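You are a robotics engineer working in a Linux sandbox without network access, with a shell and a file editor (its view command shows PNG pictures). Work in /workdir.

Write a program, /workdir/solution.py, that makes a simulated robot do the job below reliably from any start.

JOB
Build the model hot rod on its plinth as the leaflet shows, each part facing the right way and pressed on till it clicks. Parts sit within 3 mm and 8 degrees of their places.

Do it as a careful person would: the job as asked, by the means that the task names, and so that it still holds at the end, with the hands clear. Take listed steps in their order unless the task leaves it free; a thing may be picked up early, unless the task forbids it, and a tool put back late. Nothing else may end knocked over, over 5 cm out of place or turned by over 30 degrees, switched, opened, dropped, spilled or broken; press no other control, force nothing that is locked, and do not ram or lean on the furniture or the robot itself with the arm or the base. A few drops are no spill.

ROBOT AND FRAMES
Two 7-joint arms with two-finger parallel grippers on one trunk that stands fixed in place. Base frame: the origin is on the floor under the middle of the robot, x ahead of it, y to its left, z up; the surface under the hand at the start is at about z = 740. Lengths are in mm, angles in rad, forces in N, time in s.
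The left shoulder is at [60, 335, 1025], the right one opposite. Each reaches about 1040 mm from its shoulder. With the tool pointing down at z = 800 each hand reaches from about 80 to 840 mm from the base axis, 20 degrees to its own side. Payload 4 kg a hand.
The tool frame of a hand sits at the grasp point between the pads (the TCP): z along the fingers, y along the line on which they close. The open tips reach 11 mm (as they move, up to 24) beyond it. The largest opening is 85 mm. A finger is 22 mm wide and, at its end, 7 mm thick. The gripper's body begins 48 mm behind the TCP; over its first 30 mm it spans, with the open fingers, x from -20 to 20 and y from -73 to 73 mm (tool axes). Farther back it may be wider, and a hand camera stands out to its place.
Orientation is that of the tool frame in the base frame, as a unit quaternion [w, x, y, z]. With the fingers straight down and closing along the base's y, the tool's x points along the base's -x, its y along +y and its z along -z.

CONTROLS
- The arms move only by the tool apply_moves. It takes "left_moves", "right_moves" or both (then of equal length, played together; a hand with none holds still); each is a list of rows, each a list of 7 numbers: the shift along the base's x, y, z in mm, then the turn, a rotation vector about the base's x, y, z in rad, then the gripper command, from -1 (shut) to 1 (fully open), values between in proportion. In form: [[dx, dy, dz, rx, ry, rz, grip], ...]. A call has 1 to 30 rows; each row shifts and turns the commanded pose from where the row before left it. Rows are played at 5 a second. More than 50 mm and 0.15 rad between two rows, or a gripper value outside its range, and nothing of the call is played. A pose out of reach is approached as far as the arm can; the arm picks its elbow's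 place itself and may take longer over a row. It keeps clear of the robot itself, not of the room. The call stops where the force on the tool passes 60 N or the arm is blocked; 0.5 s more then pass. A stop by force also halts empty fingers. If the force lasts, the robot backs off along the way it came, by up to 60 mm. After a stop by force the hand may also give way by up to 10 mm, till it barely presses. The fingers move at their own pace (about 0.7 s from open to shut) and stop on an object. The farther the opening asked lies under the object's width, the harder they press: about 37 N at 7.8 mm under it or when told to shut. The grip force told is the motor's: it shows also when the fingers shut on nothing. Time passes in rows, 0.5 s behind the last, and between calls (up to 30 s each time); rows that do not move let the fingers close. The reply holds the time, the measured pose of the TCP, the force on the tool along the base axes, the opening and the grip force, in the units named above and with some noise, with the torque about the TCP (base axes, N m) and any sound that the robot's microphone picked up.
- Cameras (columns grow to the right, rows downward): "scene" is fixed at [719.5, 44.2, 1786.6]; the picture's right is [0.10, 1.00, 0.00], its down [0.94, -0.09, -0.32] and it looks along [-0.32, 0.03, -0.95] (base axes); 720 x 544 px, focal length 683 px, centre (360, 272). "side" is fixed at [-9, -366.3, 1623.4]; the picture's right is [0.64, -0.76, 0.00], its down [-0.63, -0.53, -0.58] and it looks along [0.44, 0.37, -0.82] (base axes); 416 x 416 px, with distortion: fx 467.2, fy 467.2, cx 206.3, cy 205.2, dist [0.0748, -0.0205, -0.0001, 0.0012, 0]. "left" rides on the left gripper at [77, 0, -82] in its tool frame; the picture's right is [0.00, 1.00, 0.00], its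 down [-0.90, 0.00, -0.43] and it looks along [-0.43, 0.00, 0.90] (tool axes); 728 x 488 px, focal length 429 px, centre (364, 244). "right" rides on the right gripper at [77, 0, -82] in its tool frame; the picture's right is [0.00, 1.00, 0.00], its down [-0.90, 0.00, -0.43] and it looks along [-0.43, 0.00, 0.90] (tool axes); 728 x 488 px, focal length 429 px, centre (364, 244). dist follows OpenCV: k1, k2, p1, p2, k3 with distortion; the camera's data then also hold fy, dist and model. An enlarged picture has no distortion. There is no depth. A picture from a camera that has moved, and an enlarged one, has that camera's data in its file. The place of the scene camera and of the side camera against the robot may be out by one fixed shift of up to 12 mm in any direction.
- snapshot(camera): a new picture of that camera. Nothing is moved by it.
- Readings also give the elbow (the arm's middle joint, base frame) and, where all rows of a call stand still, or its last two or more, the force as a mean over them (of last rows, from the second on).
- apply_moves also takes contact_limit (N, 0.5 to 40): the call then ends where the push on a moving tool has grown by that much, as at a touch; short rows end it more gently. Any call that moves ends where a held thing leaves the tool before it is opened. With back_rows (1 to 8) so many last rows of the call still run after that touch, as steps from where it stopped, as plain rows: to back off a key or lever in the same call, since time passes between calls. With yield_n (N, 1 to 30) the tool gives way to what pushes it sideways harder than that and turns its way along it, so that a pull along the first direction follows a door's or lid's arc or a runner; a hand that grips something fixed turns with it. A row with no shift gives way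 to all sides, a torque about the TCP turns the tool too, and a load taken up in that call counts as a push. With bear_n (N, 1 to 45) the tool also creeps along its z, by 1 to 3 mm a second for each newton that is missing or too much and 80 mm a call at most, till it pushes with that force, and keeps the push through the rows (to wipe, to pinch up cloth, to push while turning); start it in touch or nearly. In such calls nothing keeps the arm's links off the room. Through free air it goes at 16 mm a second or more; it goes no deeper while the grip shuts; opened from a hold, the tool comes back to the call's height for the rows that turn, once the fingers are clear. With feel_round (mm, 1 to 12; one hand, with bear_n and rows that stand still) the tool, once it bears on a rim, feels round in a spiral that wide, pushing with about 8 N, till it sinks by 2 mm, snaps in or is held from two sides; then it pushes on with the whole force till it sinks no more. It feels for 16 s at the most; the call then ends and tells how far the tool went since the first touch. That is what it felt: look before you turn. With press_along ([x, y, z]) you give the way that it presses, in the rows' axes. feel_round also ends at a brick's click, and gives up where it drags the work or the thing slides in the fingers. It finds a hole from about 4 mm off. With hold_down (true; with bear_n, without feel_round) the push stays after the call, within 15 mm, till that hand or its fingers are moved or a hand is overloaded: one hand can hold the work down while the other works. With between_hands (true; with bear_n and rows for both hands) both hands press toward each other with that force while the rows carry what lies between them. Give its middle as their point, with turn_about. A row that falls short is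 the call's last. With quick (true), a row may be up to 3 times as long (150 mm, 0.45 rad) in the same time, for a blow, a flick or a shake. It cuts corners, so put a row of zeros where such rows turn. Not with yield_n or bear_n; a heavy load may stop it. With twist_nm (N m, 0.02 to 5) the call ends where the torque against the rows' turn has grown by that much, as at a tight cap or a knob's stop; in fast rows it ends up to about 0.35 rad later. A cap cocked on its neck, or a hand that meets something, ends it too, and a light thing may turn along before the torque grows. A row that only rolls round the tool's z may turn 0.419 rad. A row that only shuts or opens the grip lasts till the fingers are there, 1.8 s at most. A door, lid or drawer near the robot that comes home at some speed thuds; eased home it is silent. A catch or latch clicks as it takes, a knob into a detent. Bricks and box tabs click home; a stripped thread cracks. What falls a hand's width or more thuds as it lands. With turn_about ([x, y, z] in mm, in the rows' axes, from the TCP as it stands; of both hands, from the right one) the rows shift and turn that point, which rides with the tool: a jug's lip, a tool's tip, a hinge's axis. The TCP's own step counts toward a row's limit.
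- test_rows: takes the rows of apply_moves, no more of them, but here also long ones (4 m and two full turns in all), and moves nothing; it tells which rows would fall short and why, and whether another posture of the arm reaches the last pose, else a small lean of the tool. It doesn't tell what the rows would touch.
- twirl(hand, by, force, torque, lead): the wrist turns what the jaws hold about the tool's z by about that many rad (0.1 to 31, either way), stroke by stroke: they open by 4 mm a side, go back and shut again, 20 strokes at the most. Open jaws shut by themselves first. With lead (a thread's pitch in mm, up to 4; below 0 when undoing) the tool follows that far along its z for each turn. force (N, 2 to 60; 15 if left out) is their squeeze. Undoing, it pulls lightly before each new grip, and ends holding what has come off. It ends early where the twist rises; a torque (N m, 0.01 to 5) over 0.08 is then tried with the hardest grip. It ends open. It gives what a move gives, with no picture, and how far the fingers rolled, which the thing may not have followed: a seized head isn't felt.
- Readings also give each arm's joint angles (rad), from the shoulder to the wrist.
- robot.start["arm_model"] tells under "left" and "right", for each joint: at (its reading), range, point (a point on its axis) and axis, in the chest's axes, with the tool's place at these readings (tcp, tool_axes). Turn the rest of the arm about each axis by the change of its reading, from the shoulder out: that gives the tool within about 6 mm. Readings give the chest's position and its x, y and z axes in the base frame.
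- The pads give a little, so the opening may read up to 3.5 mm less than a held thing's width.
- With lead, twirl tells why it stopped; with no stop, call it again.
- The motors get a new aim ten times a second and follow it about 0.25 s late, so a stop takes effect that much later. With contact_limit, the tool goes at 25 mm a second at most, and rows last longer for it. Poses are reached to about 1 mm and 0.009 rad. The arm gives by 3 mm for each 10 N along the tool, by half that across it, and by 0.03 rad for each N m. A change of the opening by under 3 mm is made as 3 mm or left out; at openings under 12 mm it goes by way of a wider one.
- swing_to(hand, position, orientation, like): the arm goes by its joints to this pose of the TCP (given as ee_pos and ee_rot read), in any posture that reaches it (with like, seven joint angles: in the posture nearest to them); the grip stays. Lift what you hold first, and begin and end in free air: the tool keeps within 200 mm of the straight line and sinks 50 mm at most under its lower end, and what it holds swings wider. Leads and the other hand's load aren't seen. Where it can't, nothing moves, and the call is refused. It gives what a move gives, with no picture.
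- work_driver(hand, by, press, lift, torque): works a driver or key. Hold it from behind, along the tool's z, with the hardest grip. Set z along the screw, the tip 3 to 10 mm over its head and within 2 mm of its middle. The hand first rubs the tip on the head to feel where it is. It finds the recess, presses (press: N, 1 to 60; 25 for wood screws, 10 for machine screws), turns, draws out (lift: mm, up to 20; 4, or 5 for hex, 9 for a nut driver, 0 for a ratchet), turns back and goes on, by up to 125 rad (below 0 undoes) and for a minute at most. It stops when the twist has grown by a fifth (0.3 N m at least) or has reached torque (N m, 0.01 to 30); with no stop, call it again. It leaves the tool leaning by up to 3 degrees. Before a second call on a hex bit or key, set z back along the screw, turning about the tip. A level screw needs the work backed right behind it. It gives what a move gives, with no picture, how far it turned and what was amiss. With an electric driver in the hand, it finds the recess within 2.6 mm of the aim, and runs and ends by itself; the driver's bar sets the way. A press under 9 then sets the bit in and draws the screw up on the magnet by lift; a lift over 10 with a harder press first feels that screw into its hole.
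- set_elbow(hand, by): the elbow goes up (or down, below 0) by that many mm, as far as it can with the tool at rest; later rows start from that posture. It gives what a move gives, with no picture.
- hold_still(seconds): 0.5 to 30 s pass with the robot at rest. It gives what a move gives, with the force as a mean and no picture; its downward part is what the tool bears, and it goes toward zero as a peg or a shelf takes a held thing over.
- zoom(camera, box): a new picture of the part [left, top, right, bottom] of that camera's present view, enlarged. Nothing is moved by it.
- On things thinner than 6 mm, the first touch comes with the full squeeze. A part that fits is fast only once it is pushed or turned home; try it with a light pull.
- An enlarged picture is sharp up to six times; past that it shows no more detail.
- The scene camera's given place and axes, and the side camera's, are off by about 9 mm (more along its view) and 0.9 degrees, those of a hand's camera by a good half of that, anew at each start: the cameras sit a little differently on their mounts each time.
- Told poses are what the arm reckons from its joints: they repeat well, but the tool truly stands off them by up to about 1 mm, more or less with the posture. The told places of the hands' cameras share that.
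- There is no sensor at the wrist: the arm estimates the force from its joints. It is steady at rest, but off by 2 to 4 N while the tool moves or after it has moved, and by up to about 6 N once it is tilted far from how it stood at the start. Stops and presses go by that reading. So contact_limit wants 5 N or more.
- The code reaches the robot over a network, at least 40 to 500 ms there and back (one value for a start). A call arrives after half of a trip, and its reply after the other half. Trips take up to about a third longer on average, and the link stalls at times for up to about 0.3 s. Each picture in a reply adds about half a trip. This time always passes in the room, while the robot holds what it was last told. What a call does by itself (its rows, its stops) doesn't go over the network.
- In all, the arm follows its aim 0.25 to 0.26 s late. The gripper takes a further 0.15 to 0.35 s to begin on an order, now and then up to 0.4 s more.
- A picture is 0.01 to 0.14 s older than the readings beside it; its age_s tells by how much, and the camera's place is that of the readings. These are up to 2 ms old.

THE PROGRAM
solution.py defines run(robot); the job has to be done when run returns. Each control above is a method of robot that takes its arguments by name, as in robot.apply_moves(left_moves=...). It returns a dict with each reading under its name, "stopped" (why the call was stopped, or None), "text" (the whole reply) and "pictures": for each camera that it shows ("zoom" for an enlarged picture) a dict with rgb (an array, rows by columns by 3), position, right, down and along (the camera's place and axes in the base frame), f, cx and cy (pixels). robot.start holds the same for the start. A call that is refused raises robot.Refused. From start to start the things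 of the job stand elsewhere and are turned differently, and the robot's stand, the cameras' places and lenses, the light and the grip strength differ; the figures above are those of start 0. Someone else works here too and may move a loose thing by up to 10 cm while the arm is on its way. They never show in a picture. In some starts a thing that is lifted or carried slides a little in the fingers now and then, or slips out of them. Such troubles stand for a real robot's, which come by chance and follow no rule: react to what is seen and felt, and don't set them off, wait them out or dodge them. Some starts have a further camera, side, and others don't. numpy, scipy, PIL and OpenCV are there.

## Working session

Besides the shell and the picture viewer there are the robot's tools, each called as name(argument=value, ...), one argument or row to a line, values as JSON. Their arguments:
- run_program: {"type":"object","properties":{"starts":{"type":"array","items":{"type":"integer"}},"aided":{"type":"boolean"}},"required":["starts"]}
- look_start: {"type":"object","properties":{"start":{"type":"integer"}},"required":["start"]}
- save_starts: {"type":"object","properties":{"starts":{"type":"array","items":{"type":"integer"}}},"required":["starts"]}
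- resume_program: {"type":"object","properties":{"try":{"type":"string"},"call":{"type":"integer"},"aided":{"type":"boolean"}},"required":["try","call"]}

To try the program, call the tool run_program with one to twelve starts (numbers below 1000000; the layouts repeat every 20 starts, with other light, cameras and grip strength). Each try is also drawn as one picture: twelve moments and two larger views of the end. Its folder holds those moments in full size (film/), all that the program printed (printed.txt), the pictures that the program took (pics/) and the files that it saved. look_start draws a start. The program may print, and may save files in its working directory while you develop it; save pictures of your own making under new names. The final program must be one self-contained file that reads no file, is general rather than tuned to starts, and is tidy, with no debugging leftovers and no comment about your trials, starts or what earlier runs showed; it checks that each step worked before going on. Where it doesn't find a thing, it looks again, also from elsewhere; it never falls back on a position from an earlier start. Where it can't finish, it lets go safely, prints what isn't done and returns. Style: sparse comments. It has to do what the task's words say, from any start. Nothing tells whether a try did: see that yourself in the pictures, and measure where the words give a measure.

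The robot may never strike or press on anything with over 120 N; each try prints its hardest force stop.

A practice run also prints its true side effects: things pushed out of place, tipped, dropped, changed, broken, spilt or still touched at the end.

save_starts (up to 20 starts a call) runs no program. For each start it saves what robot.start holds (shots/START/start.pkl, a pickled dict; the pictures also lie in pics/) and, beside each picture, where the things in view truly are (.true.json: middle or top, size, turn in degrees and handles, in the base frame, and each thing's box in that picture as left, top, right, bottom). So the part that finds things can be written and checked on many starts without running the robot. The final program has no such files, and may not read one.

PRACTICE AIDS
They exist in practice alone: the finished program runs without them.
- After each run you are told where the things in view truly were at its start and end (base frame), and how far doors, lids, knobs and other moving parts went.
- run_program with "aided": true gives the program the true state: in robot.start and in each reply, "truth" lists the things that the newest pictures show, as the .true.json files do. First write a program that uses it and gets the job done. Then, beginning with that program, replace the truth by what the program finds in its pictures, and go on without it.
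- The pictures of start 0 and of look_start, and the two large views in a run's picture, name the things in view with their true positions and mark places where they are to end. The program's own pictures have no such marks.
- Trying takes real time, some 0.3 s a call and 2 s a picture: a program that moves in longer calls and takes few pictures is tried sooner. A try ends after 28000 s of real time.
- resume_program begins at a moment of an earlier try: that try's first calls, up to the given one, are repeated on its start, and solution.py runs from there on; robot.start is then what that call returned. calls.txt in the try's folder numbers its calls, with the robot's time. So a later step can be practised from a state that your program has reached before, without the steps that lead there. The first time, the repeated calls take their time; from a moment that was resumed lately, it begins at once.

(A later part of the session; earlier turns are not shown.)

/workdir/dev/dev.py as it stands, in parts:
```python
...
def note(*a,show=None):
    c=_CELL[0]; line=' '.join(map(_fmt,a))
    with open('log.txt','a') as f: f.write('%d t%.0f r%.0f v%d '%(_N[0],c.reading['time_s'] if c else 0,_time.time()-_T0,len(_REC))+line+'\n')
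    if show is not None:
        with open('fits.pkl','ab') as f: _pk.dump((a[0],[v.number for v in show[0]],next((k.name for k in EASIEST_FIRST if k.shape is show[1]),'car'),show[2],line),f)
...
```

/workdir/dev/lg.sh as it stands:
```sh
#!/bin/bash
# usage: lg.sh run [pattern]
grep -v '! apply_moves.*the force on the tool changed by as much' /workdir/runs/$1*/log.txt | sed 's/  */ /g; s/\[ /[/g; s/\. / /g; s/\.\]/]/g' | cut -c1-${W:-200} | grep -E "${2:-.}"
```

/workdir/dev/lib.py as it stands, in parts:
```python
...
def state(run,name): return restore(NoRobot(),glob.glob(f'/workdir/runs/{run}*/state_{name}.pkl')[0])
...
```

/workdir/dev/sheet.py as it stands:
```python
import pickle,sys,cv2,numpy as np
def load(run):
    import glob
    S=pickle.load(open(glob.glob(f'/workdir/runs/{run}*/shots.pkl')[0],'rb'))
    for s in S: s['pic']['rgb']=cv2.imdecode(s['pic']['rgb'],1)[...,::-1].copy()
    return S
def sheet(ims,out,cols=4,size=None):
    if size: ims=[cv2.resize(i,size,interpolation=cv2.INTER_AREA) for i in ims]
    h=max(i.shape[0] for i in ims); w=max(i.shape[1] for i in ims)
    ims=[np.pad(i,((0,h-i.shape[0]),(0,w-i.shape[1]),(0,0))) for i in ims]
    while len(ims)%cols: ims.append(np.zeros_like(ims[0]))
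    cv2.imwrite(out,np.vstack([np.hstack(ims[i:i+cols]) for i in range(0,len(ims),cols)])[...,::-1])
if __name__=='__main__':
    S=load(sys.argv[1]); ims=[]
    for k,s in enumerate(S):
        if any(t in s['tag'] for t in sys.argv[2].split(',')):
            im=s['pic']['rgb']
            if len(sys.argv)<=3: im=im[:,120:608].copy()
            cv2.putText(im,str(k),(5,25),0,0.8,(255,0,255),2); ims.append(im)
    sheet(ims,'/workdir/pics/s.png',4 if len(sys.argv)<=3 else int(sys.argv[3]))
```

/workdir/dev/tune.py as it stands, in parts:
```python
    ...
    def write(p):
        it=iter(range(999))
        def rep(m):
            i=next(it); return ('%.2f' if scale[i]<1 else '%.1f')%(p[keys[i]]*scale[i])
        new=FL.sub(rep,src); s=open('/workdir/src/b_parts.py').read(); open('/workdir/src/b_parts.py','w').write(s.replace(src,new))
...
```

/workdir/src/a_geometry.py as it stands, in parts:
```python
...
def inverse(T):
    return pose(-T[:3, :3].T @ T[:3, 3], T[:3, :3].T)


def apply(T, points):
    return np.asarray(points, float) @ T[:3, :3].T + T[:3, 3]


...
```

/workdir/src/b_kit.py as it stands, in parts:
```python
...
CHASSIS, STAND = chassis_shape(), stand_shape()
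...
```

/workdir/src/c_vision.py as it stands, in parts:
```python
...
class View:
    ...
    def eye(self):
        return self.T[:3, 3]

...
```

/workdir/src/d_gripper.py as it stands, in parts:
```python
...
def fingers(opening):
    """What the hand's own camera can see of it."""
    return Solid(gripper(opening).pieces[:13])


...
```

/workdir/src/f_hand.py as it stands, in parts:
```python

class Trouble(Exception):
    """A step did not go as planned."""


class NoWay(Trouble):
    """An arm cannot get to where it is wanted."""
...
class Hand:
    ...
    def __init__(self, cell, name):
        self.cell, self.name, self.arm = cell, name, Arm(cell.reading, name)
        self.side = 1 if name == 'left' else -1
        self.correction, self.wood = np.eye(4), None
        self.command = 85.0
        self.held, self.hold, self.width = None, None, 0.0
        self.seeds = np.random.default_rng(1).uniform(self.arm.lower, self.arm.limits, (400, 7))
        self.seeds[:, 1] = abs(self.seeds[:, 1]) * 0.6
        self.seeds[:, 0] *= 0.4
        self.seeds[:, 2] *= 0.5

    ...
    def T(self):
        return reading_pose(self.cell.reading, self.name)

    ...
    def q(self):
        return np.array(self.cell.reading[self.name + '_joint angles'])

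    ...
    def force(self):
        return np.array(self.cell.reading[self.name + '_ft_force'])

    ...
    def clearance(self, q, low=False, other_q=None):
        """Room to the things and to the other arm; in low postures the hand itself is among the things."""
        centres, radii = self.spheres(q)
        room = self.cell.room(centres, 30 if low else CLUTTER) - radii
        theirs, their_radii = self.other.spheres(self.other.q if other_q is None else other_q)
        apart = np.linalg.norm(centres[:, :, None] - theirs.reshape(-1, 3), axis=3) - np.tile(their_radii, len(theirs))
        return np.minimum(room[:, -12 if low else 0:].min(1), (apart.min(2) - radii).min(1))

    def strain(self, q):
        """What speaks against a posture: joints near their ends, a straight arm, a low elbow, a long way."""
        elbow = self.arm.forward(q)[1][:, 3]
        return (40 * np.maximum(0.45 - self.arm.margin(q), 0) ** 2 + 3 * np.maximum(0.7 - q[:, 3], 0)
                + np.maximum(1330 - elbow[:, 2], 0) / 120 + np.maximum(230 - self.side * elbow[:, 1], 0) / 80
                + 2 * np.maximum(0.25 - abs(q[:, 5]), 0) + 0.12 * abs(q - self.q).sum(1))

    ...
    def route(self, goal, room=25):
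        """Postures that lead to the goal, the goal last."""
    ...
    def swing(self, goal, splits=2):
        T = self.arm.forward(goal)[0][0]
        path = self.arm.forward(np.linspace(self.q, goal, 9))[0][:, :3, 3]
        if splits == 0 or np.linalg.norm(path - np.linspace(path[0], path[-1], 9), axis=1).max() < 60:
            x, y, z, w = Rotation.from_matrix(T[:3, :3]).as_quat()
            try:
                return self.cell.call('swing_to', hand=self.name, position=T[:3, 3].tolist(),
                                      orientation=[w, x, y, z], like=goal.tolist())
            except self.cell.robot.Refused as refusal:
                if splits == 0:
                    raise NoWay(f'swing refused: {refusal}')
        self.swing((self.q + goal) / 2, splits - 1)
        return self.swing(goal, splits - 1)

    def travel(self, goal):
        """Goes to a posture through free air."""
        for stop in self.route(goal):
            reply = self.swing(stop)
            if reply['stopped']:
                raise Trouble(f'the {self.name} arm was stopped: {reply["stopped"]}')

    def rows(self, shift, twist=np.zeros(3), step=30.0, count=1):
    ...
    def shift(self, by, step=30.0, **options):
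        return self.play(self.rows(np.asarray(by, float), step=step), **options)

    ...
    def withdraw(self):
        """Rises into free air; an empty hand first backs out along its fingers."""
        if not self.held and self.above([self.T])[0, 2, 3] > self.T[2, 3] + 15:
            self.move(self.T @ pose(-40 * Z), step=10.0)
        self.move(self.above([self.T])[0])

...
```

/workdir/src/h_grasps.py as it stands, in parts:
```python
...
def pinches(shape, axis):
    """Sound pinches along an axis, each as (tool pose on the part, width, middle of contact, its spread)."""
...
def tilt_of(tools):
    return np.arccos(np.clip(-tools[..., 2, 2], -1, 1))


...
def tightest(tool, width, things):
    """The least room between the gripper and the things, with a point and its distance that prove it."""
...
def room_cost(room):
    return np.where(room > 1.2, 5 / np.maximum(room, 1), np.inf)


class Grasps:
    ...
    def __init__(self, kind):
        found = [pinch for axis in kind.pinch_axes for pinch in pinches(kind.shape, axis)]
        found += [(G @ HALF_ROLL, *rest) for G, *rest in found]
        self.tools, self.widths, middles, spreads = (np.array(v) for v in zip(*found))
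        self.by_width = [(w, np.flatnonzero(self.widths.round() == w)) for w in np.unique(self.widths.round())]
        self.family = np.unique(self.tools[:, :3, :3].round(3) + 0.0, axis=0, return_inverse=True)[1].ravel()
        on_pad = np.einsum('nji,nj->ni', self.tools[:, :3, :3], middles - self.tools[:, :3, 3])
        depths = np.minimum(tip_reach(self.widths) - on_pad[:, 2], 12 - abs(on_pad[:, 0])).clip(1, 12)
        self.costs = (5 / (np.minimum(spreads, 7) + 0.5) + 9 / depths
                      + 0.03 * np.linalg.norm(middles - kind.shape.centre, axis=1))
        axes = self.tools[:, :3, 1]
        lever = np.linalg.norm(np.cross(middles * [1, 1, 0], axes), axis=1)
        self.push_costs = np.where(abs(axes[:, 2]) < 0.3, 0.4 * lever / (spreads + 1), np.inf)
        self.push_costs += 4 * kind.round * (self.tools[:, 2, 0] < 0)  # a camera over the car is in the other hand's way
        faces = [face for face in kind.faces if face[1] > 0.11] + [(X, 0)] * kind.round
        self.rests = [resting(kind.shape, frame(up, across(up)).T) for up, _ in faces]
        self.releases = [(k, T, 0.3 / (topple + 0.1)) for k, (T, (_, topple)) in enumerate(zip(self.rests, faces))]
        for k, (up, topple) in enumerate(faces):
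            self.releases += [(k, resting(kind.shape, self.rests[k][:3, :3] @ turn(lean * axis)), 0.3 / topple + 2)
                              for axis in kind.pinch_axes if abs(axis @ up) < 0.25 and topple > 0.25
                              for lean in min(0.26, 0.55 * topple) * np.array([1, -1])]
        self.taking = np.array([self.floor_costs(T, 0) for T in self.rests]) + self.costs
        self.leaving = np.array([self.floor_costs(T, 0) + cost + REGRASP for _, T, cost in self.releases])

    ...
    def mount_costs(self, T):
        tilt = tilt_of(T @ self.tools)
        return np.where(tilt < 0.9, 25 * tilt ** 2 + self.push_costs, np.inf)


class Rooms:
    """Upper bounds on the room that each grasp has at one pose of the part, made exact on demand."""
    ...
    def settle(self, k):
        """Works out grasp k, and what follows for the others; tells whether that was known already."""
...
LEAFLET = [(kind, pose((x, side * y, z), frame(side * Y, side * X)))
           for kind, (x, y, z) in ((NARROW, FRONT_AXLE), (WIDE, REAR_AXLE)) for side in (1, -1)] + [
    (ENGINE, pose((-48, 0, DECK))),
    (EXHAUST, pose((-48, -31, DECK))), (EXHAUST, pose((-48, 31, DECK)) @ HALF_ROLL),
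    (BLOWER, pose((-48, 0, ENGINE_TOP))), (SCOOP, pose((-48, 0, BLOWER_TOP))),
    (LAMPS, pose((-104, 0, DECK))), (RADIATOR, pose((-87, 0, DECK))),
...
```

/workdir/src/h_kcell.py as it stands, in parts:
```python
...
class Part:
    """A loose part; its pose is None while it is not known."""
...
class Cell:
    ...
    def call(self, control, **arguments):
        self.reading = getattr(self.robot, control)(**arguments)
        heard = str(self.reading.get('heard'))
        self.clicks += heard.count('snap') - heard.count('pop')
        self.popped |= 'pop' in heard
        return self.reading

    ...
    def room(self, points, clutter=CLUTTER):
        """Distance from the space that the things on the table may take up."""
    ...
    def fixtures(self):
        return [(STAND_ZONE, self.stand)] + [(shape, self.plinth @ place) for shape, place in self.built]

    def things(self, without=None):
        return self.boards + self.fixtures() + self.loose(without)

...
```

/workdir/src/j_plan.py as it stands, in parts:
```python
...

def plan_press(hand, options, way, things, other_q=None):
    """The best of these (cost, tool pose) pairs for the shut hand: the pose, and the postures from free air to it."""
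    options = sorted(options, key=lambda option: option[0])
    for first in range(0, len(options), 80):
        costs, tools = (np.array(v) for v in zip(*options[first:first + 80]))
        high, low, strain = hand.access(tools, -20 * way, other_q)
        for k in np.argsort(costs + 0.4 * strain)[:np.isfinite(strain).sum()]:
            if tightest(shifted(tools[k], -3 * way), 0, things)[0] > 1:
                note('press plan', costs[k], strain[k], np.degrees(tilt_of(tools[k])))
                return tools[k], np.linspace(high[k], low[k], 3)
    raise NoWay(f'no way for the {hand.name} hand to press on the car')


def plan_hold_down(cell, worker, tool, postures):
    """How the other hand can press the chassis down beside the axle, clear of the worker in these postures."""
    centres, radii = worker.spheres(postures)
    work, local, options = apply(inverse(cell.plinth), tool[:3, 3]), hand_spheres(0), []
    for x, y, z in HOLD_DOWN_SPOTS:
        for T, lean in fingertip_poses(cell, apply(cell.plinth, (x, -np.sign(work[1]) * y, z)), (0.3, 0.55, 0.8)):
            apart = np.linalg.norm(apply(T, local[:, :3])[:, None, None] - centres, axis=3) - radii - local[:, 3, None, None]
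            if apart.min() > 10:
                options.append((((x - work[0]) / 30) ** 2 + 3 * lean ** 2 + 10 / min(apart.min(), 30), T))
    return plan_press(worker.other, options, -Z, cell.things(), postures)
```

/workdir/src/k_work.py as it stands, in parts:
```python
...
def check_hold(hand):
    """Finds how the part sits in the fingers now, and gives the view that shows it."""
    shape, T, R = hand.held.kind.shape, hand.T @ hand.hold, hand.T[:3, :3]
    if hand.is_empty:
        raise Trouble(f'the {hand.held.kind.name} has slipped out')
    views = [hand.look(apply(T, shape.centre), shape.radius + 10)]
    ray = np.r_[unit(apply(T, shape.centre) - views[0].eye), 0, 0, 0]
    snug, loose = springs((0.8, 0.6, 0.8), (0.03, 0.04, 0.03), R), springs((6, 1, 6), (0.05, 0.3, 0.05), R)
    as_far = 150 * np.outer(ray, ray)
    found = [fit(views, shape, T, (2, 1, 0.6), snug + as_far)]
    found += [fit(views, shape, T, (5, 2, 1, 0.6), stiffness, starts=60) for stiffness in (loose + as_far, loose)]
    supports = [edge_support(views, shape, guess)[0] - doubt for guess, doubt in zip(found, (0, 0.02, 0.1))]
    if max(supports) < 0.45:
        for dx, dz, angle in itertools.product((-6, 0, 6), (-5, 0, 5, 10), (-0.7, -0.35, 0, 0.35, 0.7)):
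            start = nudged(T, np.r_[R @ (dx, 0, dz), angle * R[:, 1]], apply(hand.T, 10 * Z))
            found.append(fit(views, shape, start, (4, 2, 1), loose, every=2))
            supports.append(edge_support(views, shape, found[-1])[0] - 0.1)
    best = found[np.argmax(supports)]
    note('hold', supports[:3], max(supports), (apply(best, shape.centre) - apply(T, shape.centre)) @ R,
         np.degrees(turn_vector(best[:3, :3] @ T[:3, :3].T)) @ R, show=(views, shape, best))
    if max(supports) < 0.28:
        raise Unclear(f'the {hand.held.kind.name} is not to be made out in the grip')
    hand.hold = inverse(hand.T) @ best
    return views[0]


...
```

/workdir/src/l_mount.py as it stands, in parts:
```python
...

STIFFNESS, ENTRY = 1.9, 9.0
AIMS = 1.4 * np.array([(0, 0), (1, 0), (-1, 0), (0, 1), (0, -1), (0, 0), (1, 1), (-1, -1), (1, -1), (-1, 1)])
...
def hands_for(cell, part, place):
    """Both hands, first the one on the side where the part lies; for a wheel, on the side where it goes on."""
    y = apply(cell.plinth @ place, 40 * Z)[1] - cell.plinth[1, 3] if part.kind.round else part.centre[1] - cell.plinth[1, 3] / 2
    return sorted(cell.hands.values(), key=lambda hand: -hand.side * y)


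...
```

```bash
cd /workdir; for r in 025_start1 025_start3 025_start4; do echo == $r; W=130 dev/lg.sh $r 'MISSED|MOUNTED| off | plan ' | grep -v 'press plan' | awk '/ plan /{match($0,/tilt [0-9.]+ w [0-9.]+/); p=substr($0,RSTART,RLENGTH)} /MISSED/{m++} /MOUNTED/{printf "%s %s: %d miss (%s); ", $6,($7=="True"||$7=="False")?"":$7,m,p; m=0}'; echo; done; cat src/c_vision.py
```

```text
== 025_start1
narrow wheel: 0 miss (tilt 0.08 w 39.90); narrow wheel: 0 miss (tilt 14.77 w 39.90); wide wheel: 0 miss (tilt 14.87 w 49.70); wide wheel: 0 miss (tilt 0.17 w 49.70); engine block: 0 miss (tilt 7.52 w 39.91); exhaust : 2 miss (tilt 0.11 w 31.10); exhaust : 2 miss (tilt 0.10 w 31.10); blower : 0 miss (tilt 0.11 w 19.80); air scoop: 0 miss (tilt 0.02 w 28.10); headlamp bar: 0 miss (tilt 0.03 w 57.73); radiator : 0 miss (tilt 0.21 w 34.00); body : 0 miss (tilt 0.39 w 57.20); steering column: 1 miss (tilt 0.08 w 22.72); seat : 0 miss (tilt 67.51 w 8.50); seat : 0 miss (tilt 0.10 w 8.50); windscreen : 0 miss (tilt 0.19 w 51.33); tank : 0 miss (tilt 0.01 w 23.92); roll bar: 1 miss (tilt 0.10 w 44.93); 
== 025_start3
narrow wheel: 0 miss (tilt 0.07 w 39.90); narrow wheel: 0 miss (tilt 0.01 w 39.90); wide wheel: 0 miss (tilt 0.18 w 49.70); wide wheel: 0 miss (tilt 0.03 w 49.70); engine block: 0 miss (tilt 0.05 w 39.91); exhaust : 2 miss (tilt 0.11 w 31.10); exhaust : 0 miss (tilt 0.32 w 31.10); blower : 0 miss (tilt 23.51 w 38.90); air scoop: 3 miss (tilt 0.01 w 28.10); headlamp bar: 5 miss (tilt 0.00 w 57.73); radiator : 0 miss (tilt 0.10 w 34.00); body : 0 miss (tilt 0.58 w 57.20); steering column: 1 miss (tilt 0.07 w 22.72); seat : 0 miss (tilt 66.42 w 8.50); seat : 0 miss (tilt 0.05 w 8.50); windscreen : 0 miss (tilt 0.12 w 51.33); tank : 0 miss (tilt 0.04 w 23.92); roll bar: 2 miss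 (tilt 0.15 w 44.93); 
== 025_start4
narrow wheel: 0 miss (tilt 0.21 w 39.90); narrow wheel: 0 miss (tilt 0.10 w 39.90); wide wheel: 0 miss (tilt 0.12 w 49.70); wide wheel: 0 miss (tilt 0.01 w 49.70); engine block: 2 miss (tilt 7.40 w 39.91); exhaust : 2 miss (tilt 0.11 w 31.10); exhaust : 0 miss (tilt 0.18 w 31.10); blower : 3 miss (tilt 0.02 w 19.80); air scoop: 0 miss (tilt 0.01 w 28.10); 


# ---------------------------------------------------------------- pictures

def sample(image, uv):
    """The image at pixel positions of shape (rows, columns, 2); zero outside it."""
    return cv2.remap(image, np.ascontiguousarray(uv, np.float32), None, cv2.INTER_LINEAR)


def saturate(contrast):
    return contrast / (contrast + 0.035)


def contrast_along(field, normal):
    nx, ny = normal[:, :1], normal[:, 1:]
    return np.sqrt(np.maximum(field[..., 0] * (nx * nx - ny * ny) + field[..., 1] * 2 * nx * ny, 0))


class View:
    """A picture, the pose of its camera, and the solids that stand in the way in it."""

    def __init__(self, picture, correction=np.eye(4)):
        U, _, Vt = np.linalg.svd(np.array([picture[k] for k in ('right', 'down', 'along')], float).T)
        self.told = pose(picture['position'], U @ Vt)
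        self.T = self.told @ correction
        self.rgb, self.f = np.ascontiguousarray(picture['rgb']), picture['f']
        self.middle = np.array([picture['cx'], picture['cy']]) - 0.5
        self.size = np.array(self.rgb.shape[1::-1])
        self.blockers = []
        self.levels = {}

    @property
    def eye(self):
        return self.T[:3, 3]

    @cached_property
    def softened(self):
        return cv2.GaussianBlur(self.rgb, (0, 0), self.f / 430)

    @cached_property
    def wood(self):
        """The colour that the table has round each 16th pixel."""
        pixels = np.float32(self.softened[::16, ::16])
        warmth, green, _ = np.moveaxis(tints(pixels, self.hand.wood), -1, 0)
        weight = np.float32((abs(warmth) < 0.075) & (abs(green) < 0.04) & (self.free[::16, ::16] > 0))[..., None]
        spread = 25 * self.f / 16 / np.linalg.norm(self.on_level(self.size / 2, TABLE) - self.eye).clip(100, 600)
        sums = cv2.GaussianBlur(np.dstack([pixels * weight, weight]), (0, 0), spread)
        usual = self.hand.wood * np.median(pixels) / self.hand.wood.mean()
        return np.float32((sums[..., :3] + 0.02 * usual) / (sums[..., 3:] + 0.02))

    def colours(self, uv):
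        return tints(sample(self.softened, uv), sample(self.wood, np.clip(uv, 0, self.size - 17) / 16))

    def project(self, points):
        q = (points - self.eye) @ self.T[:3, :3]
        depth = np.maximum(q[..., 2], 1.0)
        return q[..., :2] * (self.f / depth)[..., None] + self.middle, depth

    def rays(self, uv):
        xy = (np.asarray(uv, float) - self.middle) / self.f
        return unit(np.concatenate([xy, np.ones_like(xy[..., :1])], -1) @ self.T[:3, :3].T)

    def on_level(self, uv, z):
        rays = self.rays(uv)
        return self.eye + rays * ((z - self.eye[2]) / np.minimum(rays[..., 2:], -1e-3))

    def shows(self, points, border=3):
        uv, _ = self.project(points)
        seen = ((uv > border) & (uv < self.size - 1 - border)).all(1)
        for solid, T in self.blockers:
            k, back = np.flatnonzero(seen), inverse(T)
            if len(k):
                seen[k] = ~solid.hides(apply(back, points[k]), apply(back, self.eye))
        return seen

    def behind(self, blockers):
        """The same view with more solids in the way."""
        view = copy(self)
        view.blockers = self.blockers + list(blockers)
        view.__dict__.pop('free', None)
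        return view

    @cached_property
    def free(self):
        """255 where no blocker is in the way."""
        free = np.full(self.rgb.shape[:2], 255, np.uint8)
        for solid, T in self.blockers:
            for piece in solid.pieces:
                uv, depth = self.project(apply(T, piece))
                if depth.min() > 15:
                    cv2.fillConvexPoly(free, cv2.convexHull(uv.astype(np.int32)), 0)
        return cv2.erode(free, np.ones((15, 15)))

    def edge_field(self, level):
        """Squared relative contrast at double its direction's angle, at 1 / 2**level of the size."""
        if level not in self.levels:
            image = self.rgb.astype(np.float32)
            for _ in range(level):
                image = cv2.pyrDown(image)
            image = cv2.GaussianBlur(image, (0, 0), 0.5 if level else 0.8)
            gx, gy = (cv2.Scharr(image, -1, *d, scale=1 / 32) for d in ((1, 0), (0, 1)))
            light = cv2.GaussianBlur(image.mean(2), (0, 0), 2.0) + 0.15 * image.mean() + 4
            field = np.dstack([(gx * gx - gy * gy).sum(2), 2 * (gx * gy).sum(2)])
            self.levels[level] = field / (light * light)[..., None]
        return self.levels[level]

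    def edge_lines(self, points, tangents):
        """Pixel, image normal, and the world direction (in px per mm) that moves the edge along it."""
        uv, depth = self.project(points)
        along = unit(self.project(points + 0.1 * tangents)[0] - uv)
        normal = np.stack([-along[..., 1], along[..., 0]], -1)
        lean = -(normal * (uv - self.middle)).sum(-1) / self.f
        way = np.concatenate([normal, lean[..., None]], -1) @ self.T[:3, :3].T
        return uv, normal, way * (self.f / depth)[..., None]


def stitched(tiles):
    """Two rows of two pictures as one, with their exposures evened out."""
    def ratio(a, b):
        return np.median((a.mean((1, 2)) + 1) / (b.mean((1, 2)) + 1))

    (a, b), (c, d) = tiles
    b = b * ratio(a[:, -2:], b[:, :2])
    c = c * ratio(a[-2:].swapaxes(0, 1), c[:2].swapaxes(0, 1))
    d = d * np.sqrt(ratio(c[:, -2:], d[:, :2]) * ratio(b[-2:].swapaxes(0, 1), d[:2].swapaxes(0, 1)))
    return np.vstack([np.hstack([a, b]), np.hstack([c, d])]).clip(0, 255).astype(np.uint8)


def visible_edges(view, shape, T):
    k = shape.seen_edges(apply(inverse(T), view.eye))
    return k[view.shows(apply(T, shape.edge_points[k]))]


def slide_onto(view, shape, T, reach):
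    """The shift of the shape across the line of sight, within reach, that suits the picture best."""
    k = visible_edges(view, shape, T)
    if len(k) < 10:
        return np.zeros(3)
    uv, normal, way = view.edge_lines(apply(T, shape.edge_points[k]), shape.tangents[k] @ T[:3, :3].T)
    scale = np.linalg.norm(way, axis=1).mean()
    level = int(np.clip(np.log2(reach * scale / 10), 0, 3))
    steps = np.arange(-np.ceil(reach * scale / 2 ** level), np.ceil(reach * scale / 2 ** level) + 1)
    shifts = np.stack(np.meshgrid(steps, steps), -1).reshape(-1, 2)
    field = sample(view.edge_field(level), uv[:, None] / 2 ** level + shifts)
    scores = shape.lengths[k] @ saturate(contrast_along(field, normal))
    return view.T[:3, :2] @ shifts[scores.argmax()] * 2 ** level / scale


class Matches:
    """The strongest image edges that lie within reach (mm) of each visible edge point of a shape."""

    def __init__(self, views, shape, T, reach, every=1):
        self.pivot = apply(T, shape.centre)
        found = [self.search(view, shape, T, reach, every) for view in views]
        self.index, self.ways, self.offsets, self.strengths, self.pixels = map(np.concatenate, zip(*found))
        self.lengths = shape.lengths[self.index] * every
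        arms = apply(T, shape.edge_points[self.index]) - self.pivot
        self.jacobian = np.hstack([self.ways, np.cross(arms, self.ways)]).astype(np.float32)

    @staticmethod
    def search(view, shape, T, reach, every):
        k = visible_edges(view, shape, T)[::every]
        if not len(k):
            return k, np.zeros((0, 3)), np.zeros((0, 3)), np.zeros((0, 3)), np.zeros(0)
        uv, normal, way = view.edge_lines(apply(T, shape.edge_points[k]), shape.tangents[k] @ T[:3, :3].T)
        scale = np.linalg.norm(way, axis=1, keepdims=True)
        span = max(1.5 * reach * scale.mean(), 3)
        level = int(np.clip(np.log2(span / 7), 0, 3))
        steps = np.arange(-np.ceil(span / 2 ** level) - 1, np.ceil(span / 2 ** level) + 2)
        field = sample(view.edge_field(level), uv[:, None] / 2 ** level + steps[:, None] * normal[:, None])
        contrast = contrast_along(field, normal)
        before, here, after = contrast[:, :-2], contrast[:, 1:-1], contrast[:, 2:]
        at = steps[1:-1] + np.clip(0.5 * (after - before) / np.maximum(2 * here - before - after, 1e-6), -1, 1)
        strength = np.where((here >= before) & (here > after), saturate(here), 0)
        best = np.arange(len(k))[:, None], np.argsort(-strength, axis=1)[:, :3]
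        return k, way / scale, np.float32(at[best] * 2 ** level / scale), strength[best], 2 ** level / scale[:, 0]

    def nearest(self, steps, width):
        """For each step of the pose and each point: the offset of the edge it suits best, and how well."""
        width = np.float32(np.hypot(width, 0.55 * self.pixels))[:, None]
        misses = self.offsets - (np.float32(steps) @ self.jacobian.T)[..., None]
        suits = self.strengths * np.exp(-0.5 * np.minimum((misses / width) ** 2, 60))
        return self.offsets[np.arange(len(self.index)), suits.argmax(-1)], suits.max(-1)

    def support(self):
        """How well each edge point is borne out by the picture, from 0 to 1."""
        return self.nearest(np.zeros(6), 0.3)[1]

    def information(self):
        return (self.jacobian.T * (self.lengths * self.support())) @ self.jacobian


def fit(views, shape, T, reaches=(3, 1.5, 0.8), stiffness=np.zeros((6, 6)), home=None, starts=24, every=1):
    """Moves the shape onto the pictures' edges, from several starts; stiffness (6x6) holds it to the pose home."""
    home = T if home is None else home
    scale = np.repeat([1, 0.6 * shape.radius], 3)
    draws = np.random.default_rng(0).normal(size=(starts, 6)) * (np.arange(starts) > 0)[:, None]
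    for reach in reaches:
        m = Matches(views, shape, T, reach, every)
        away = np.r_[apply(home, shape.centre) - m.pivot, turn_vector(home[:3, :3] @ T[:3, :3].T)]
        spread = np.linalg.inv(np.diag((2.5 * scale / reach) ** 2) + stiffness / 10)
        steps = draws[:starts if reach > 1 else 1] @ np.linalg.cholesky(spread).T
        products = (m.jacobian[:, :, None] * m.jacobian[:, None]).reshape(-1, 36)
        damping = np.diag(0.5 * scale ** 2)
        for width in reach * np.array([0.35, 0.3, 0.25, 0.2, 0.2]):
            offsets, suits = m.nearest(steps, width)
            w = np.float32(m.lengths * suits)
            H = (w @ products).reshape(-1, 6, 6) + stiffness + damping
            g = (w * offsets) @ m.jacobian + stiffness @ away + steps @ damping
            steps = np.linalg.solve(H, g[..., None])[..., 0]
        strain = np.einsum('ki,ij,kj->k', steps - away, stiffness, steps - away)
        T = nudged(T, steps[(m.nearest(steps, 0.2 * reach)[1] @ m.lengths - 0.5 * strain).argmax()], m.pivot)
    return T


def edge_support(views, shape, T):
    """Mean support of the shape's visible edges, and how many mm of them show."""
    m = Matches(views, shape, T, 0.8)
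    return m.lengths @ m.support() / max(m.lengths.sum(), 1.0), m.lengths.sum()
```

```bash
cd /workdir; cat > dev/t4.py <<'E'
import sys; sys.path.insert(0,'/workdir/dev')
from lib import *
c=state('025_start3','m4'); c.parts=[]
for n,(k,place) in enumerate(LEAFLET):
    if n>=4:
        found=[p for axis in k.pinch_axes for p in pinches(k.shape,axis)]; sp=np.array([f[3] for f in found]*2)
        g=k.grasps; M=c.plinth@place; things=c.fixtures(); mc=g.mount_costs(M); out=[]
        for w,idx in g.by_width:
            want=np.zeros(len(mc),bool); want[idx]=True; want&=np.isfinite(mc)
            if not want.any(): continue
            R=Rooms(g,M,things,want)
            while True:
                tot=g.costs+mc+room_cost(R.bounds); i=tot.argmin()
                if not np.isfinite(tot[i]) or R.settle(i): break
            if np.isfinite(tot[i]): out.append((tot[i],'w%.0f tot %.1f sp %.1f push %.1f tilt %.1f room %.0f'%(w,tot[i],sp[i],g.push_costs[i],tilt_of(M@g.tools[i]),R.bounds[i])))
        print(k.name,' | '.join(s for _,s in sorted(out)[:4]))
        c.built.append((k.shape,place))
E
python3 dev/t4.py; cat dev/hd.py
```

```text
engine block w40 tot 2.4 sp 6.5 push 0.0 tilt 0.0 room 9 | w55 tot 6.7 sp 3.6 push 0.0 tilt 0.0 room 3 | w13 tot 13.4 sp 1.5 push 3.7 tilt 0.1 room 4 | w8 tot 13.7 sp 1.7 push 0.5 tilt 0.3 room 12
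exhaust w31 tot 3.5 sp 5.6 push 0.1 tilt 0.0 room 4 | w34 tot 11.1 sp 3.2 push 0.0 tilt 0.1 room 2
exhaust w31 tot 3.5 sp 5.6 push 0.1 tilt 0.0 room 4 | w34 tot 11.1 sp 3.2 push 0.0 tilt 0.1 room 2
blower w20 tot 4.2 sp 7.0 push 0.0 tilt 0.0 room 4 | w39 tot 4.3 sp 4.2 push 0.0 tilt 0.0 room 4 | w29 tot 9.4 sp 2.7 push 1.0 tilt 0.1 room 4 | w13 tot 9.6 sp 1.9 push 3.1 tilt 0.0 room 3
air scoop w28 tot 4.0 sp 4.1 push 0.0 tilt 0.0 room 4 | w26 tot 4.8 sp 3.5 push 1.1 tilt 0.0 room 6 | w25 tot 4.9 sp 3.3 push 0.9 tilt 0.0 room 9 | w24 tot 5.7 sp 2.7 push 0.7 tilt 0.0 room 9
headlamp bar w58 tot 5.8 sp 1.7 push 0.5 tilt 0.0 room 4 | w57 tot 7.2 sp 1.8 push 0.5 tilt 0.0 room 4 | w11 tot 8.7 sp 7.5 push 0.8 tilt 0.4 room 3
radiator w34 tot 3.3 sp 8.3 push 0.0 tilt 0.0 room 3 | w12 tot 9.6 sp 2.5 push 1.6 tilt 0.1 room 2
body w57 tot 2.1 sp 8.6 push 0.0 tilt 0.0 room 9 | w76 tot 5.5 sp 6.6 push 0.0 tilt 0.0 room 3
steering column w23 tot 5.4 sp 1.6 push 0.7 tilt 0.0 room 6 | w22 tot 8.0 sp 1.4 push 0.9 tilt 0.1 room 12
seat w9 tot 3.6 sp 6.6 push 0.0 tilt 0.0 room 6 | w22 tot 4.8 sp 4.4 push 1.0 tilt 0.0 room 5 | w8 tot 9.0 sp 3.1 push 0.9 tilt 0.1 room 4 | w21 tot 9.7 sp 3.9 push 1.3 tilt 0.1 room 4
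seat w9 tot 3.7 sp 6.1 push 0.1 tilt 0.0 room 6 | w8 tot 8.9 sp 3.1 push 0.9 tilt 0.1 room 4
windscreen w51 tot 2.7 sp 8.0 push 0.0 tilt 0.0 room 4 | w3 tot 3.9 sp 6.4 push 0.0 tilt 0.0 room 3 | w11 tot 7.7 sp 6.5 push 0.7 tilt 0.0 room 2
tank w24 tot 3.4 sp 6.7 push 0.0 tilt 0.0 room 4 | w42 tot 5.0 sp 4.1 push 0.0 tilt 0.0 room 2
roll bar w45 tot 3.2 sp 4.8 push 0.0 tilt 0.0 room 7 | w5 tot 4.4 sp 6.4 push 0.0 tilt 0.0 room 4
import sys; sys.path.insert(0,'/workdir/dev')
from lib import *
import lib
lib.note=lambda *a,**k:None
c=state('023_start4','m0'); S0=inverse(pose(c.plinth[:3,3]))@c.stand
for st in map(int,sys.argv[1:]):
    th=json.load(open(f'/workdir/shots/{st}/pics/000_scene.true.json'))['things']; t=th[0]
    c.plinth=yawpose((*t['centre'][:2],740),t['yaw']); c.stand=pose(c.plinth[:3,3])@S0; c.parts=[]; c.boards=[]
    out=f"{st} {t['centre'][:2]} {t['yaw']}: "
    for kind,place in LEAFLET[:4]:
        M=c.plinth@place; way=-M[:3,2]
        for h in c.hands.values():
            for hh in c.hands.values():
                q,cost=hh.postures([pose([300,450*hh.side,1030],turn(a*Z)@DOWN) for a in np.arange(8)*np.pi/4],room=-500); c.reading[hh.name+'_joint angles']=q[cost.argmin()].tolist()
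            c.reading[h.name+'_grip_width']=2*kind.shape.high[0]; c.reading[h.other.name+'_grip_width']=0
            for out_ in (1,-1):
                R=frame(-Z,np.cross(way,Z)); R=R if R[:,0]@way*out_<0 else R@turn(np.pi*Z)
                tool=pose(apply(M,kind.shape.centre)+8*Z,R)
                high,low,strain=h.access(tool[None],-25*way)
                if not np.isfinite(strain[0]): out+='  -- '; continue
                try:
                    T,_=plan_hold_down(c,h,tool,np.linspace(high[0],low[0],3)); out+='%4.0f '%abs(apply(inverse(c.plinth),apply(T,24*Z))[0]-place[0,3])
                except NoWay: out+='  xx '
            out+='/'
        out+='| '
    print(out,flush=True)
```

```bash
cd /workdir; cp -r src src_025; python3 - <<'E'
import re
def sub(f,a,b,n=1):
    s=open('src/'+f).read(); assert s.count(a)>=1,(f,a); open('src/'+f,'w').write(s.replace(a,b) if n==0 else s.replace(a,b,n))
# firm contact for mounting
sub('h_grasps.py',"0.4 * lever / (spreads + 1), np.inf)","0.4 * lever / (spreads + 1) + 16 / spreads ** 2, np.inf)")
# hold-down room
sub('j_plan.py',"def plan_press(hand, options, way, things, other_q=None):","def plan_press(hand, options, way, things, frail=(), other_q=None):")
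sub('j_plan.py',"things)[0] > 1:\n                note('press plan'","things)[0] > 1 and tightest(tools[k], 0, frail)[0] > 7:\n                note('press plan'")
sub('j_plan.py',"cell.things(), postures)","cell.things(), cell.fixtures()[2:], postures)")
# withdraw
sub('f_hand.py','''        """Rises into free air; an empty hand first backs out along its fingers."""
''','''        """Rises into free air; an empty hand first takes its weight off and backs out along its fingers."""
        if self.force[2] > 15:
            self.shift(self.force[2] / STIFFNESS * Z, step=5.0)
''')
sub('l_mount.py',"STIFFNESS, ENTRY = 1.9, 9.0","ENTRY = 9.0")
sub('f_hand.py','\n\nclass Trouble(Exception):','\n\n# ---------------------------------------------------------------- the hands\n\nSTIFFNESS = 1.9  # N/mm, of an arm that presses on something\n\n\nclass Trouble(Exception):')
# refused swings
sub('f_hand.py',"        self.command = 85.0\n","        self.command, self.refused = 85.0, []\n")
sub('f_hand.py',"        return np.minimum(room[:, -12 if low else 0:].min(1), (apart.min(2) - radii).min(1))",
"""        barred = [80 * np.linalg.norm(q - posture, axis=1) - 10 for posture in self.refused]
        return np.min([room[:, -12 if low else 0:].min(1), (apart.min(2) - radii).min(1), *barred], 0)""")
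sub('f_hand.py',"""            except self.cell.robot.Refused as refusal:
                if splits == 0:
                    raise NoWay(f'swing refused: {refusal}')""","""            except self.cell.robot.Refused:
                if splits == 0:
                    self.refused.append((self.q + goal) / 2)
                    raise""")
sub('f_hand.py','''        """Goes to a posture through free air."""
        for stop in self.route(goal):
            reply = self.swing(stop)
            if reply['stopped']:
                raise Trouble(f'the {self.name} arm was stopped: {reply["stopped"]}')
''','''        """Goes to a posture through free air, by another way where a swing is refused."""
        for _ in range(4):
            with suppress(self.cell.robot.Refused):
                for stop in self.route(goal):
                    self.swing(stop)
                return
            note('refused', self.refused[-1], goal)
        raise NoWay(f'the {self.name} arm finds no way')
''')
sub('f_hand.py','''                return self.cell.call('swing_to', hand=self.name, position=T[:3, 3].tolist(),
                                      orientation=[w, x, y, z], like=goal.tolist())
''','''                stopped = self.cell.call('swing_to', hand=self.name, position=T[:3, 3].tolist(),
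                                         orientation=[w, x, y, z], like=goal.tolist())['stopped']
                if stopped:
                    raise Trouble(f'the {self.name} arm was stopped: {stopped}')
                return
''')
sub('f_hand.py',"        return self.swing(goal, splits - 1)","        self.swing(goal, splits - 1)")
sub('f_hand.py','''a straight arm, a low elbow, a long way."""''','''a straight arm, a low elbow, a flipped wrist, a long way."""''')
sub('f_hand.py',"+ 2 * np.maximum(0.25 - abs(q[:, 5]), 0) + 0.12","+ 3 * np.clip(0.25 - q[:, 5], 0, 0.5) + 0.12")
# hold refit
sub('k_work.py',"(-0.7, -0.35, 0, 0.35, 0.7)):","np.linspace(-1.6, 1.6, 9)):")
E
python3 dev/hd.py 0 1 2 3 4 5 6 7 8 9 10 11 12 13 14 15 16 17 18 19 2>&1 | grep -v 'press plan'
```

```text
0 [520.0, 70.0] -90.0:   38   52 /  60  102 /|   38   52 /  66   66 /|   40   40 /  48   40 /|   40   40 /  40   40 /| 
1 [399.0, 83.0] -157.0:   38   52 /  37   66 /|   38   52 /  52   66 /|   40   40 /  40   40 /|   48   40 /  40   40 /| 
2 [482.0, 151.0] -5.0:   37   52 /  37  116 /|  119  119 /  37   52 /|   48   40 /  --   -- /|   70   68 /  48   40 /| 
3 [599.0, -43.0] -88.0:   37   52 /  37  166 /|   68   66 / 172  124 /|   --   -- /  40   40 /|   40   40 /  70   68 /| 
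4 [403.0, 23.0] 92.0:   60   66 /  38   52 /|   38   52 /  37   66 /|   40   40 /  40   40 /|   48   40 /  40   40 /| 
5 [495.0, 122.0] -2.0:   37   52 /  37  116 /|  119  119 /  37   52 /|   48   40 /  --   -- /|   40   40 /  48   40 /| 
6 [364.0, 14.0] -42.0:   38   52 /  37   52 /|   38   52 /  37   52 /|   40   40 /  40   40 /|   68   40 /  48   40 /| 
7 [569.0, -77.0] -180.0:   --   -- /  37   52 /|   37   52 /  66   66 /|   40   40 /  48   40 /|   48   40 /  40   40 /| 
8 [420.0, 129.0] -148.0:   38   66 /  37   66 /|   38   52 /  66   80 /|   40   40 /  40   40 /|   48   40 /  40   40 /| 
9 [427.0, 29.0] 173.0:   38   52 /  37   52 /|   37   52 /  38   52 /|   40   40 /  48   40 /|   40   40 /  40   40 /| 
10 [449.0, 15.0] 15.0:   37   52 /  66   66 /|   60  102 /  38   52 /|   48   40 /  68   40 /|   40   40 /  48   40 /| 
11 [470.0, 70.0] -90.0:   37   52 /  38   52 /|   38   52 /  74   66 /|   40   40 /  48   40 /|   40   40 /  40   40 /| 
12 [495.0, 28.0] -30.0:   38   52 /  37  144 /|   66   66 /  37   52 /|   48   40 /  40   40 /|   40   40 /  40   40 /| 
13 [435.0, 79.0] 169.0:   38   52 /  38   52 /|   37   52 /  38   52 /|   40   40 /  48   40 /|   48   40 /  48   81 /| 
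14 [425.0, 12.0] -64.0:   37   52 /  37  102 /|   38   52 /  37  102 /|   40   40 /  48   40 /|   40   40 /  40   40 /| 
15 [420.0, 108.0] 20.0:   37   52 /  38   66 /|   60  102 /  38   52 /|   48   40 /  68   68 /|   70   68 /  48   68 /| 
16 [491.0, 149.0] -159.0:   38   52 /  37   66 /|   38   52 /  --   -- /|   40   40 /  40   40 /|   48   40 /  40   40 /| 
17 [524.0, 24.0] -17.0:   37   52 /  37  102 /|   79   79 /  37   52 /|   48   40 /  40   54 /|   68   68 /  40   40 /| 
18 [501.0, 79.0] 19.0:   37   52 /  66   66 /|   37  102 /  38   52 /|   40   40 /  68   68 /|   40   40 /  48   40 /| 
19 [442.0, 1.0] -22.0:   38   52 /  60  102 /|   64   66 /  37   52 /|   48   40 /  40   40 /|   68   40 /  48   40 /| 
```

```bash
cd /workdir; python3 - <<'E'
s=open('dev/hd.py').read()
s=s.replace("    for kind,place in LEAFLET[:4]:\n","    for n,(kind,place) in enumerate(LEAFLET[:4]):\n        c.built=[(CHASSIS,np.eye(4))]+[(k.shape,T) for k,T in LEAFLET[:n]]\n")
s=s.replace("        for h in c.hands.values():\n","        for h in hands_for(c,Part(kind),place):\n")
s=s.replace("for out_ in (1,-1):","for out_ in (1,):")
s=s.replace("out+='%4.0f '%abs(apply(inverse(c.plinth),apply(T,24*Z))[0]-place[0,3])","p=apply(inverse(c.plinth),apply(T,24*Z)); out+='%4.0f,%2.0f,%2.0f '%(abs(p[0]-place[0,3]),p[2],np.degrees(tilt_of(T)))")
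open('dev/hd.py','w').write(s)
E
python3 dev/hd.py 0 1 2 3 4 5 6 7 8 9 10 11 12 13 14 15 16 17 18 19 2>&1 | grep -v 'press plan'
```

```text
0 [520.0, 70.0] -90.0:   38,59,46 /  60,57,46 /|   38,59,46 /  66,57,46 /|   48,57,46 /  40,24,46 /|   40,59,46 /  40,24,46 /| 
1 [399.0, 83.0] -157.0:   37,24,46 /  38,59,46 /|   38,59,46 /  52,59,46 /|   40,59,46 /  40,24,46 /|   48,57,46 /  40,59,46 /| 
2 [482.0, 151.0] -5.0:   37,24,46 /  37,24,46 /|   38,59,46 / 119,53,17 /|   48,57,46 /  -- /|   48,57,46 /  70,56,32 /| 
3 [599.0, -43.0] -88.0:   37,24,46 /  37,24,46 /|   68,56,32 / 172,57,46 /|   40,59,46 /  -- /|   70,56,32 /  40,24,46 /| 
4 [403.0, 23.0] 92.0:   38,59,46 /  60,57,46 /|   60,57,46 /  38,59,46 /|   40,59,46 /  40,24,46 /|   48,57,46 /  40,59,46 /| 
5 [495.0, 122.0] -2.0:   37,24,46 /  37,24,46 /|   38,59,46 / 119,53,17 /|   48,57,46 /  -- /|   48,57,46 /  40,59,46 /| 
6 [364.0, 14.0] -42.0:   38,59,46 /  37,24,46 /|   38,59,46 /  38,59,46 /|   40,59,46 /  40,59,46 /|   48,57,46 /  68,57,46 /| 
7 [569.0, -77.0] -180.0:   37,24,46 /  -- /|   38,59,46 /  66,57,46 /|   48,24,46 /  40,24,46 /|   48,57,46 /  40,24,46 /| 
8 [420.0, 129.0] -148.0:   37,24,46 /  38,59,46 /|   38,59,46 /  66,57,46 /|   40,59,46 /  40,24,46 /|   48,57,46 /  40,24,46 /| 
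9 [427.0, 29.0] 173.0:   37,24,46 /  38,59,46 /|   38,59,46 /  38,59,46 /|   48,57,46 /  40,24,46 /|   40,59,46 /  40,24,46 /| 
10 [449.0, 15.0] 15.0:   37,24,46 /  66,57,46 /|   38,59,46 /  60,57,46 /|   48,57,46 /  68,57,46 /|   48,57,46 /  40,59,46 /| 
11 [470.0, 70.0] -90.0:   37,24,46 /  38,59,46 /|   38,59,46 /  74,53,32 /|   48,24,46 /  40,24,46 /|   40,59,46 /  40,24,46 /| 
12 [495.0, 28.0] -30.0:   38,59,46 /  37,24,46 /|   38,59,46 /  66,57,46 /|   48,24,46 /  40,59,46 /|   40,59,46 /  40,59,46 /| 
13 [435.0, 79.0] 169.0:   38,59,46 /  38,59,46 /|   38,59,46 /  38,59,46 /|   48,57,46 /  40,24,46 /|   48,57,46 /  48,57,46 /| 
14 [425.0, 12.0] -64.0:   37,24,46 /  37,24,46 /|   38,59,46 /  60,57,46 /|   48,57,46 /  40,24,46 /|   40,59,46 /  40,24,46 /| 
15 [420.0, 108.0] 20.0:   37,24,46 /  38,59,46 /|   38,59,46 /  60,57,46 /|   48,57,46 /  68,57,46 /|   48,57,46 /  70,56,32 /| 
16 [491.0, 149.0] -159.0:   37,24,46 /  38,59,46 /|   38,59,46 /  -- /|   40,59,46 /  40,24,46 /|   48,57,46 /  40,24,46 /| 
17 [524.0, 24.0] -17.0:   37,24,46 /  37,24,46 /|   38,59,46 /  79,55,32 /|   48,57,46 /  40,59,46 /|   40,59,46 /  68,57,46 /| 
18 [501.0, 79.0] 19.0:   37,24,46 /  66,57,46 /|   38,59,46 /  60,57,46 /|   40,59,46 /  68,57,46 /|   48,57,46 /  40,59,46 /| 
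19 [442.0, 1.0] -22.0:   38,59,46 /  60,57,46 /|   38,59,46 /  64,56,32 /|   48,24,46 /  40,59,46 /|   48,57,46 /  68,57,46 /| 
```

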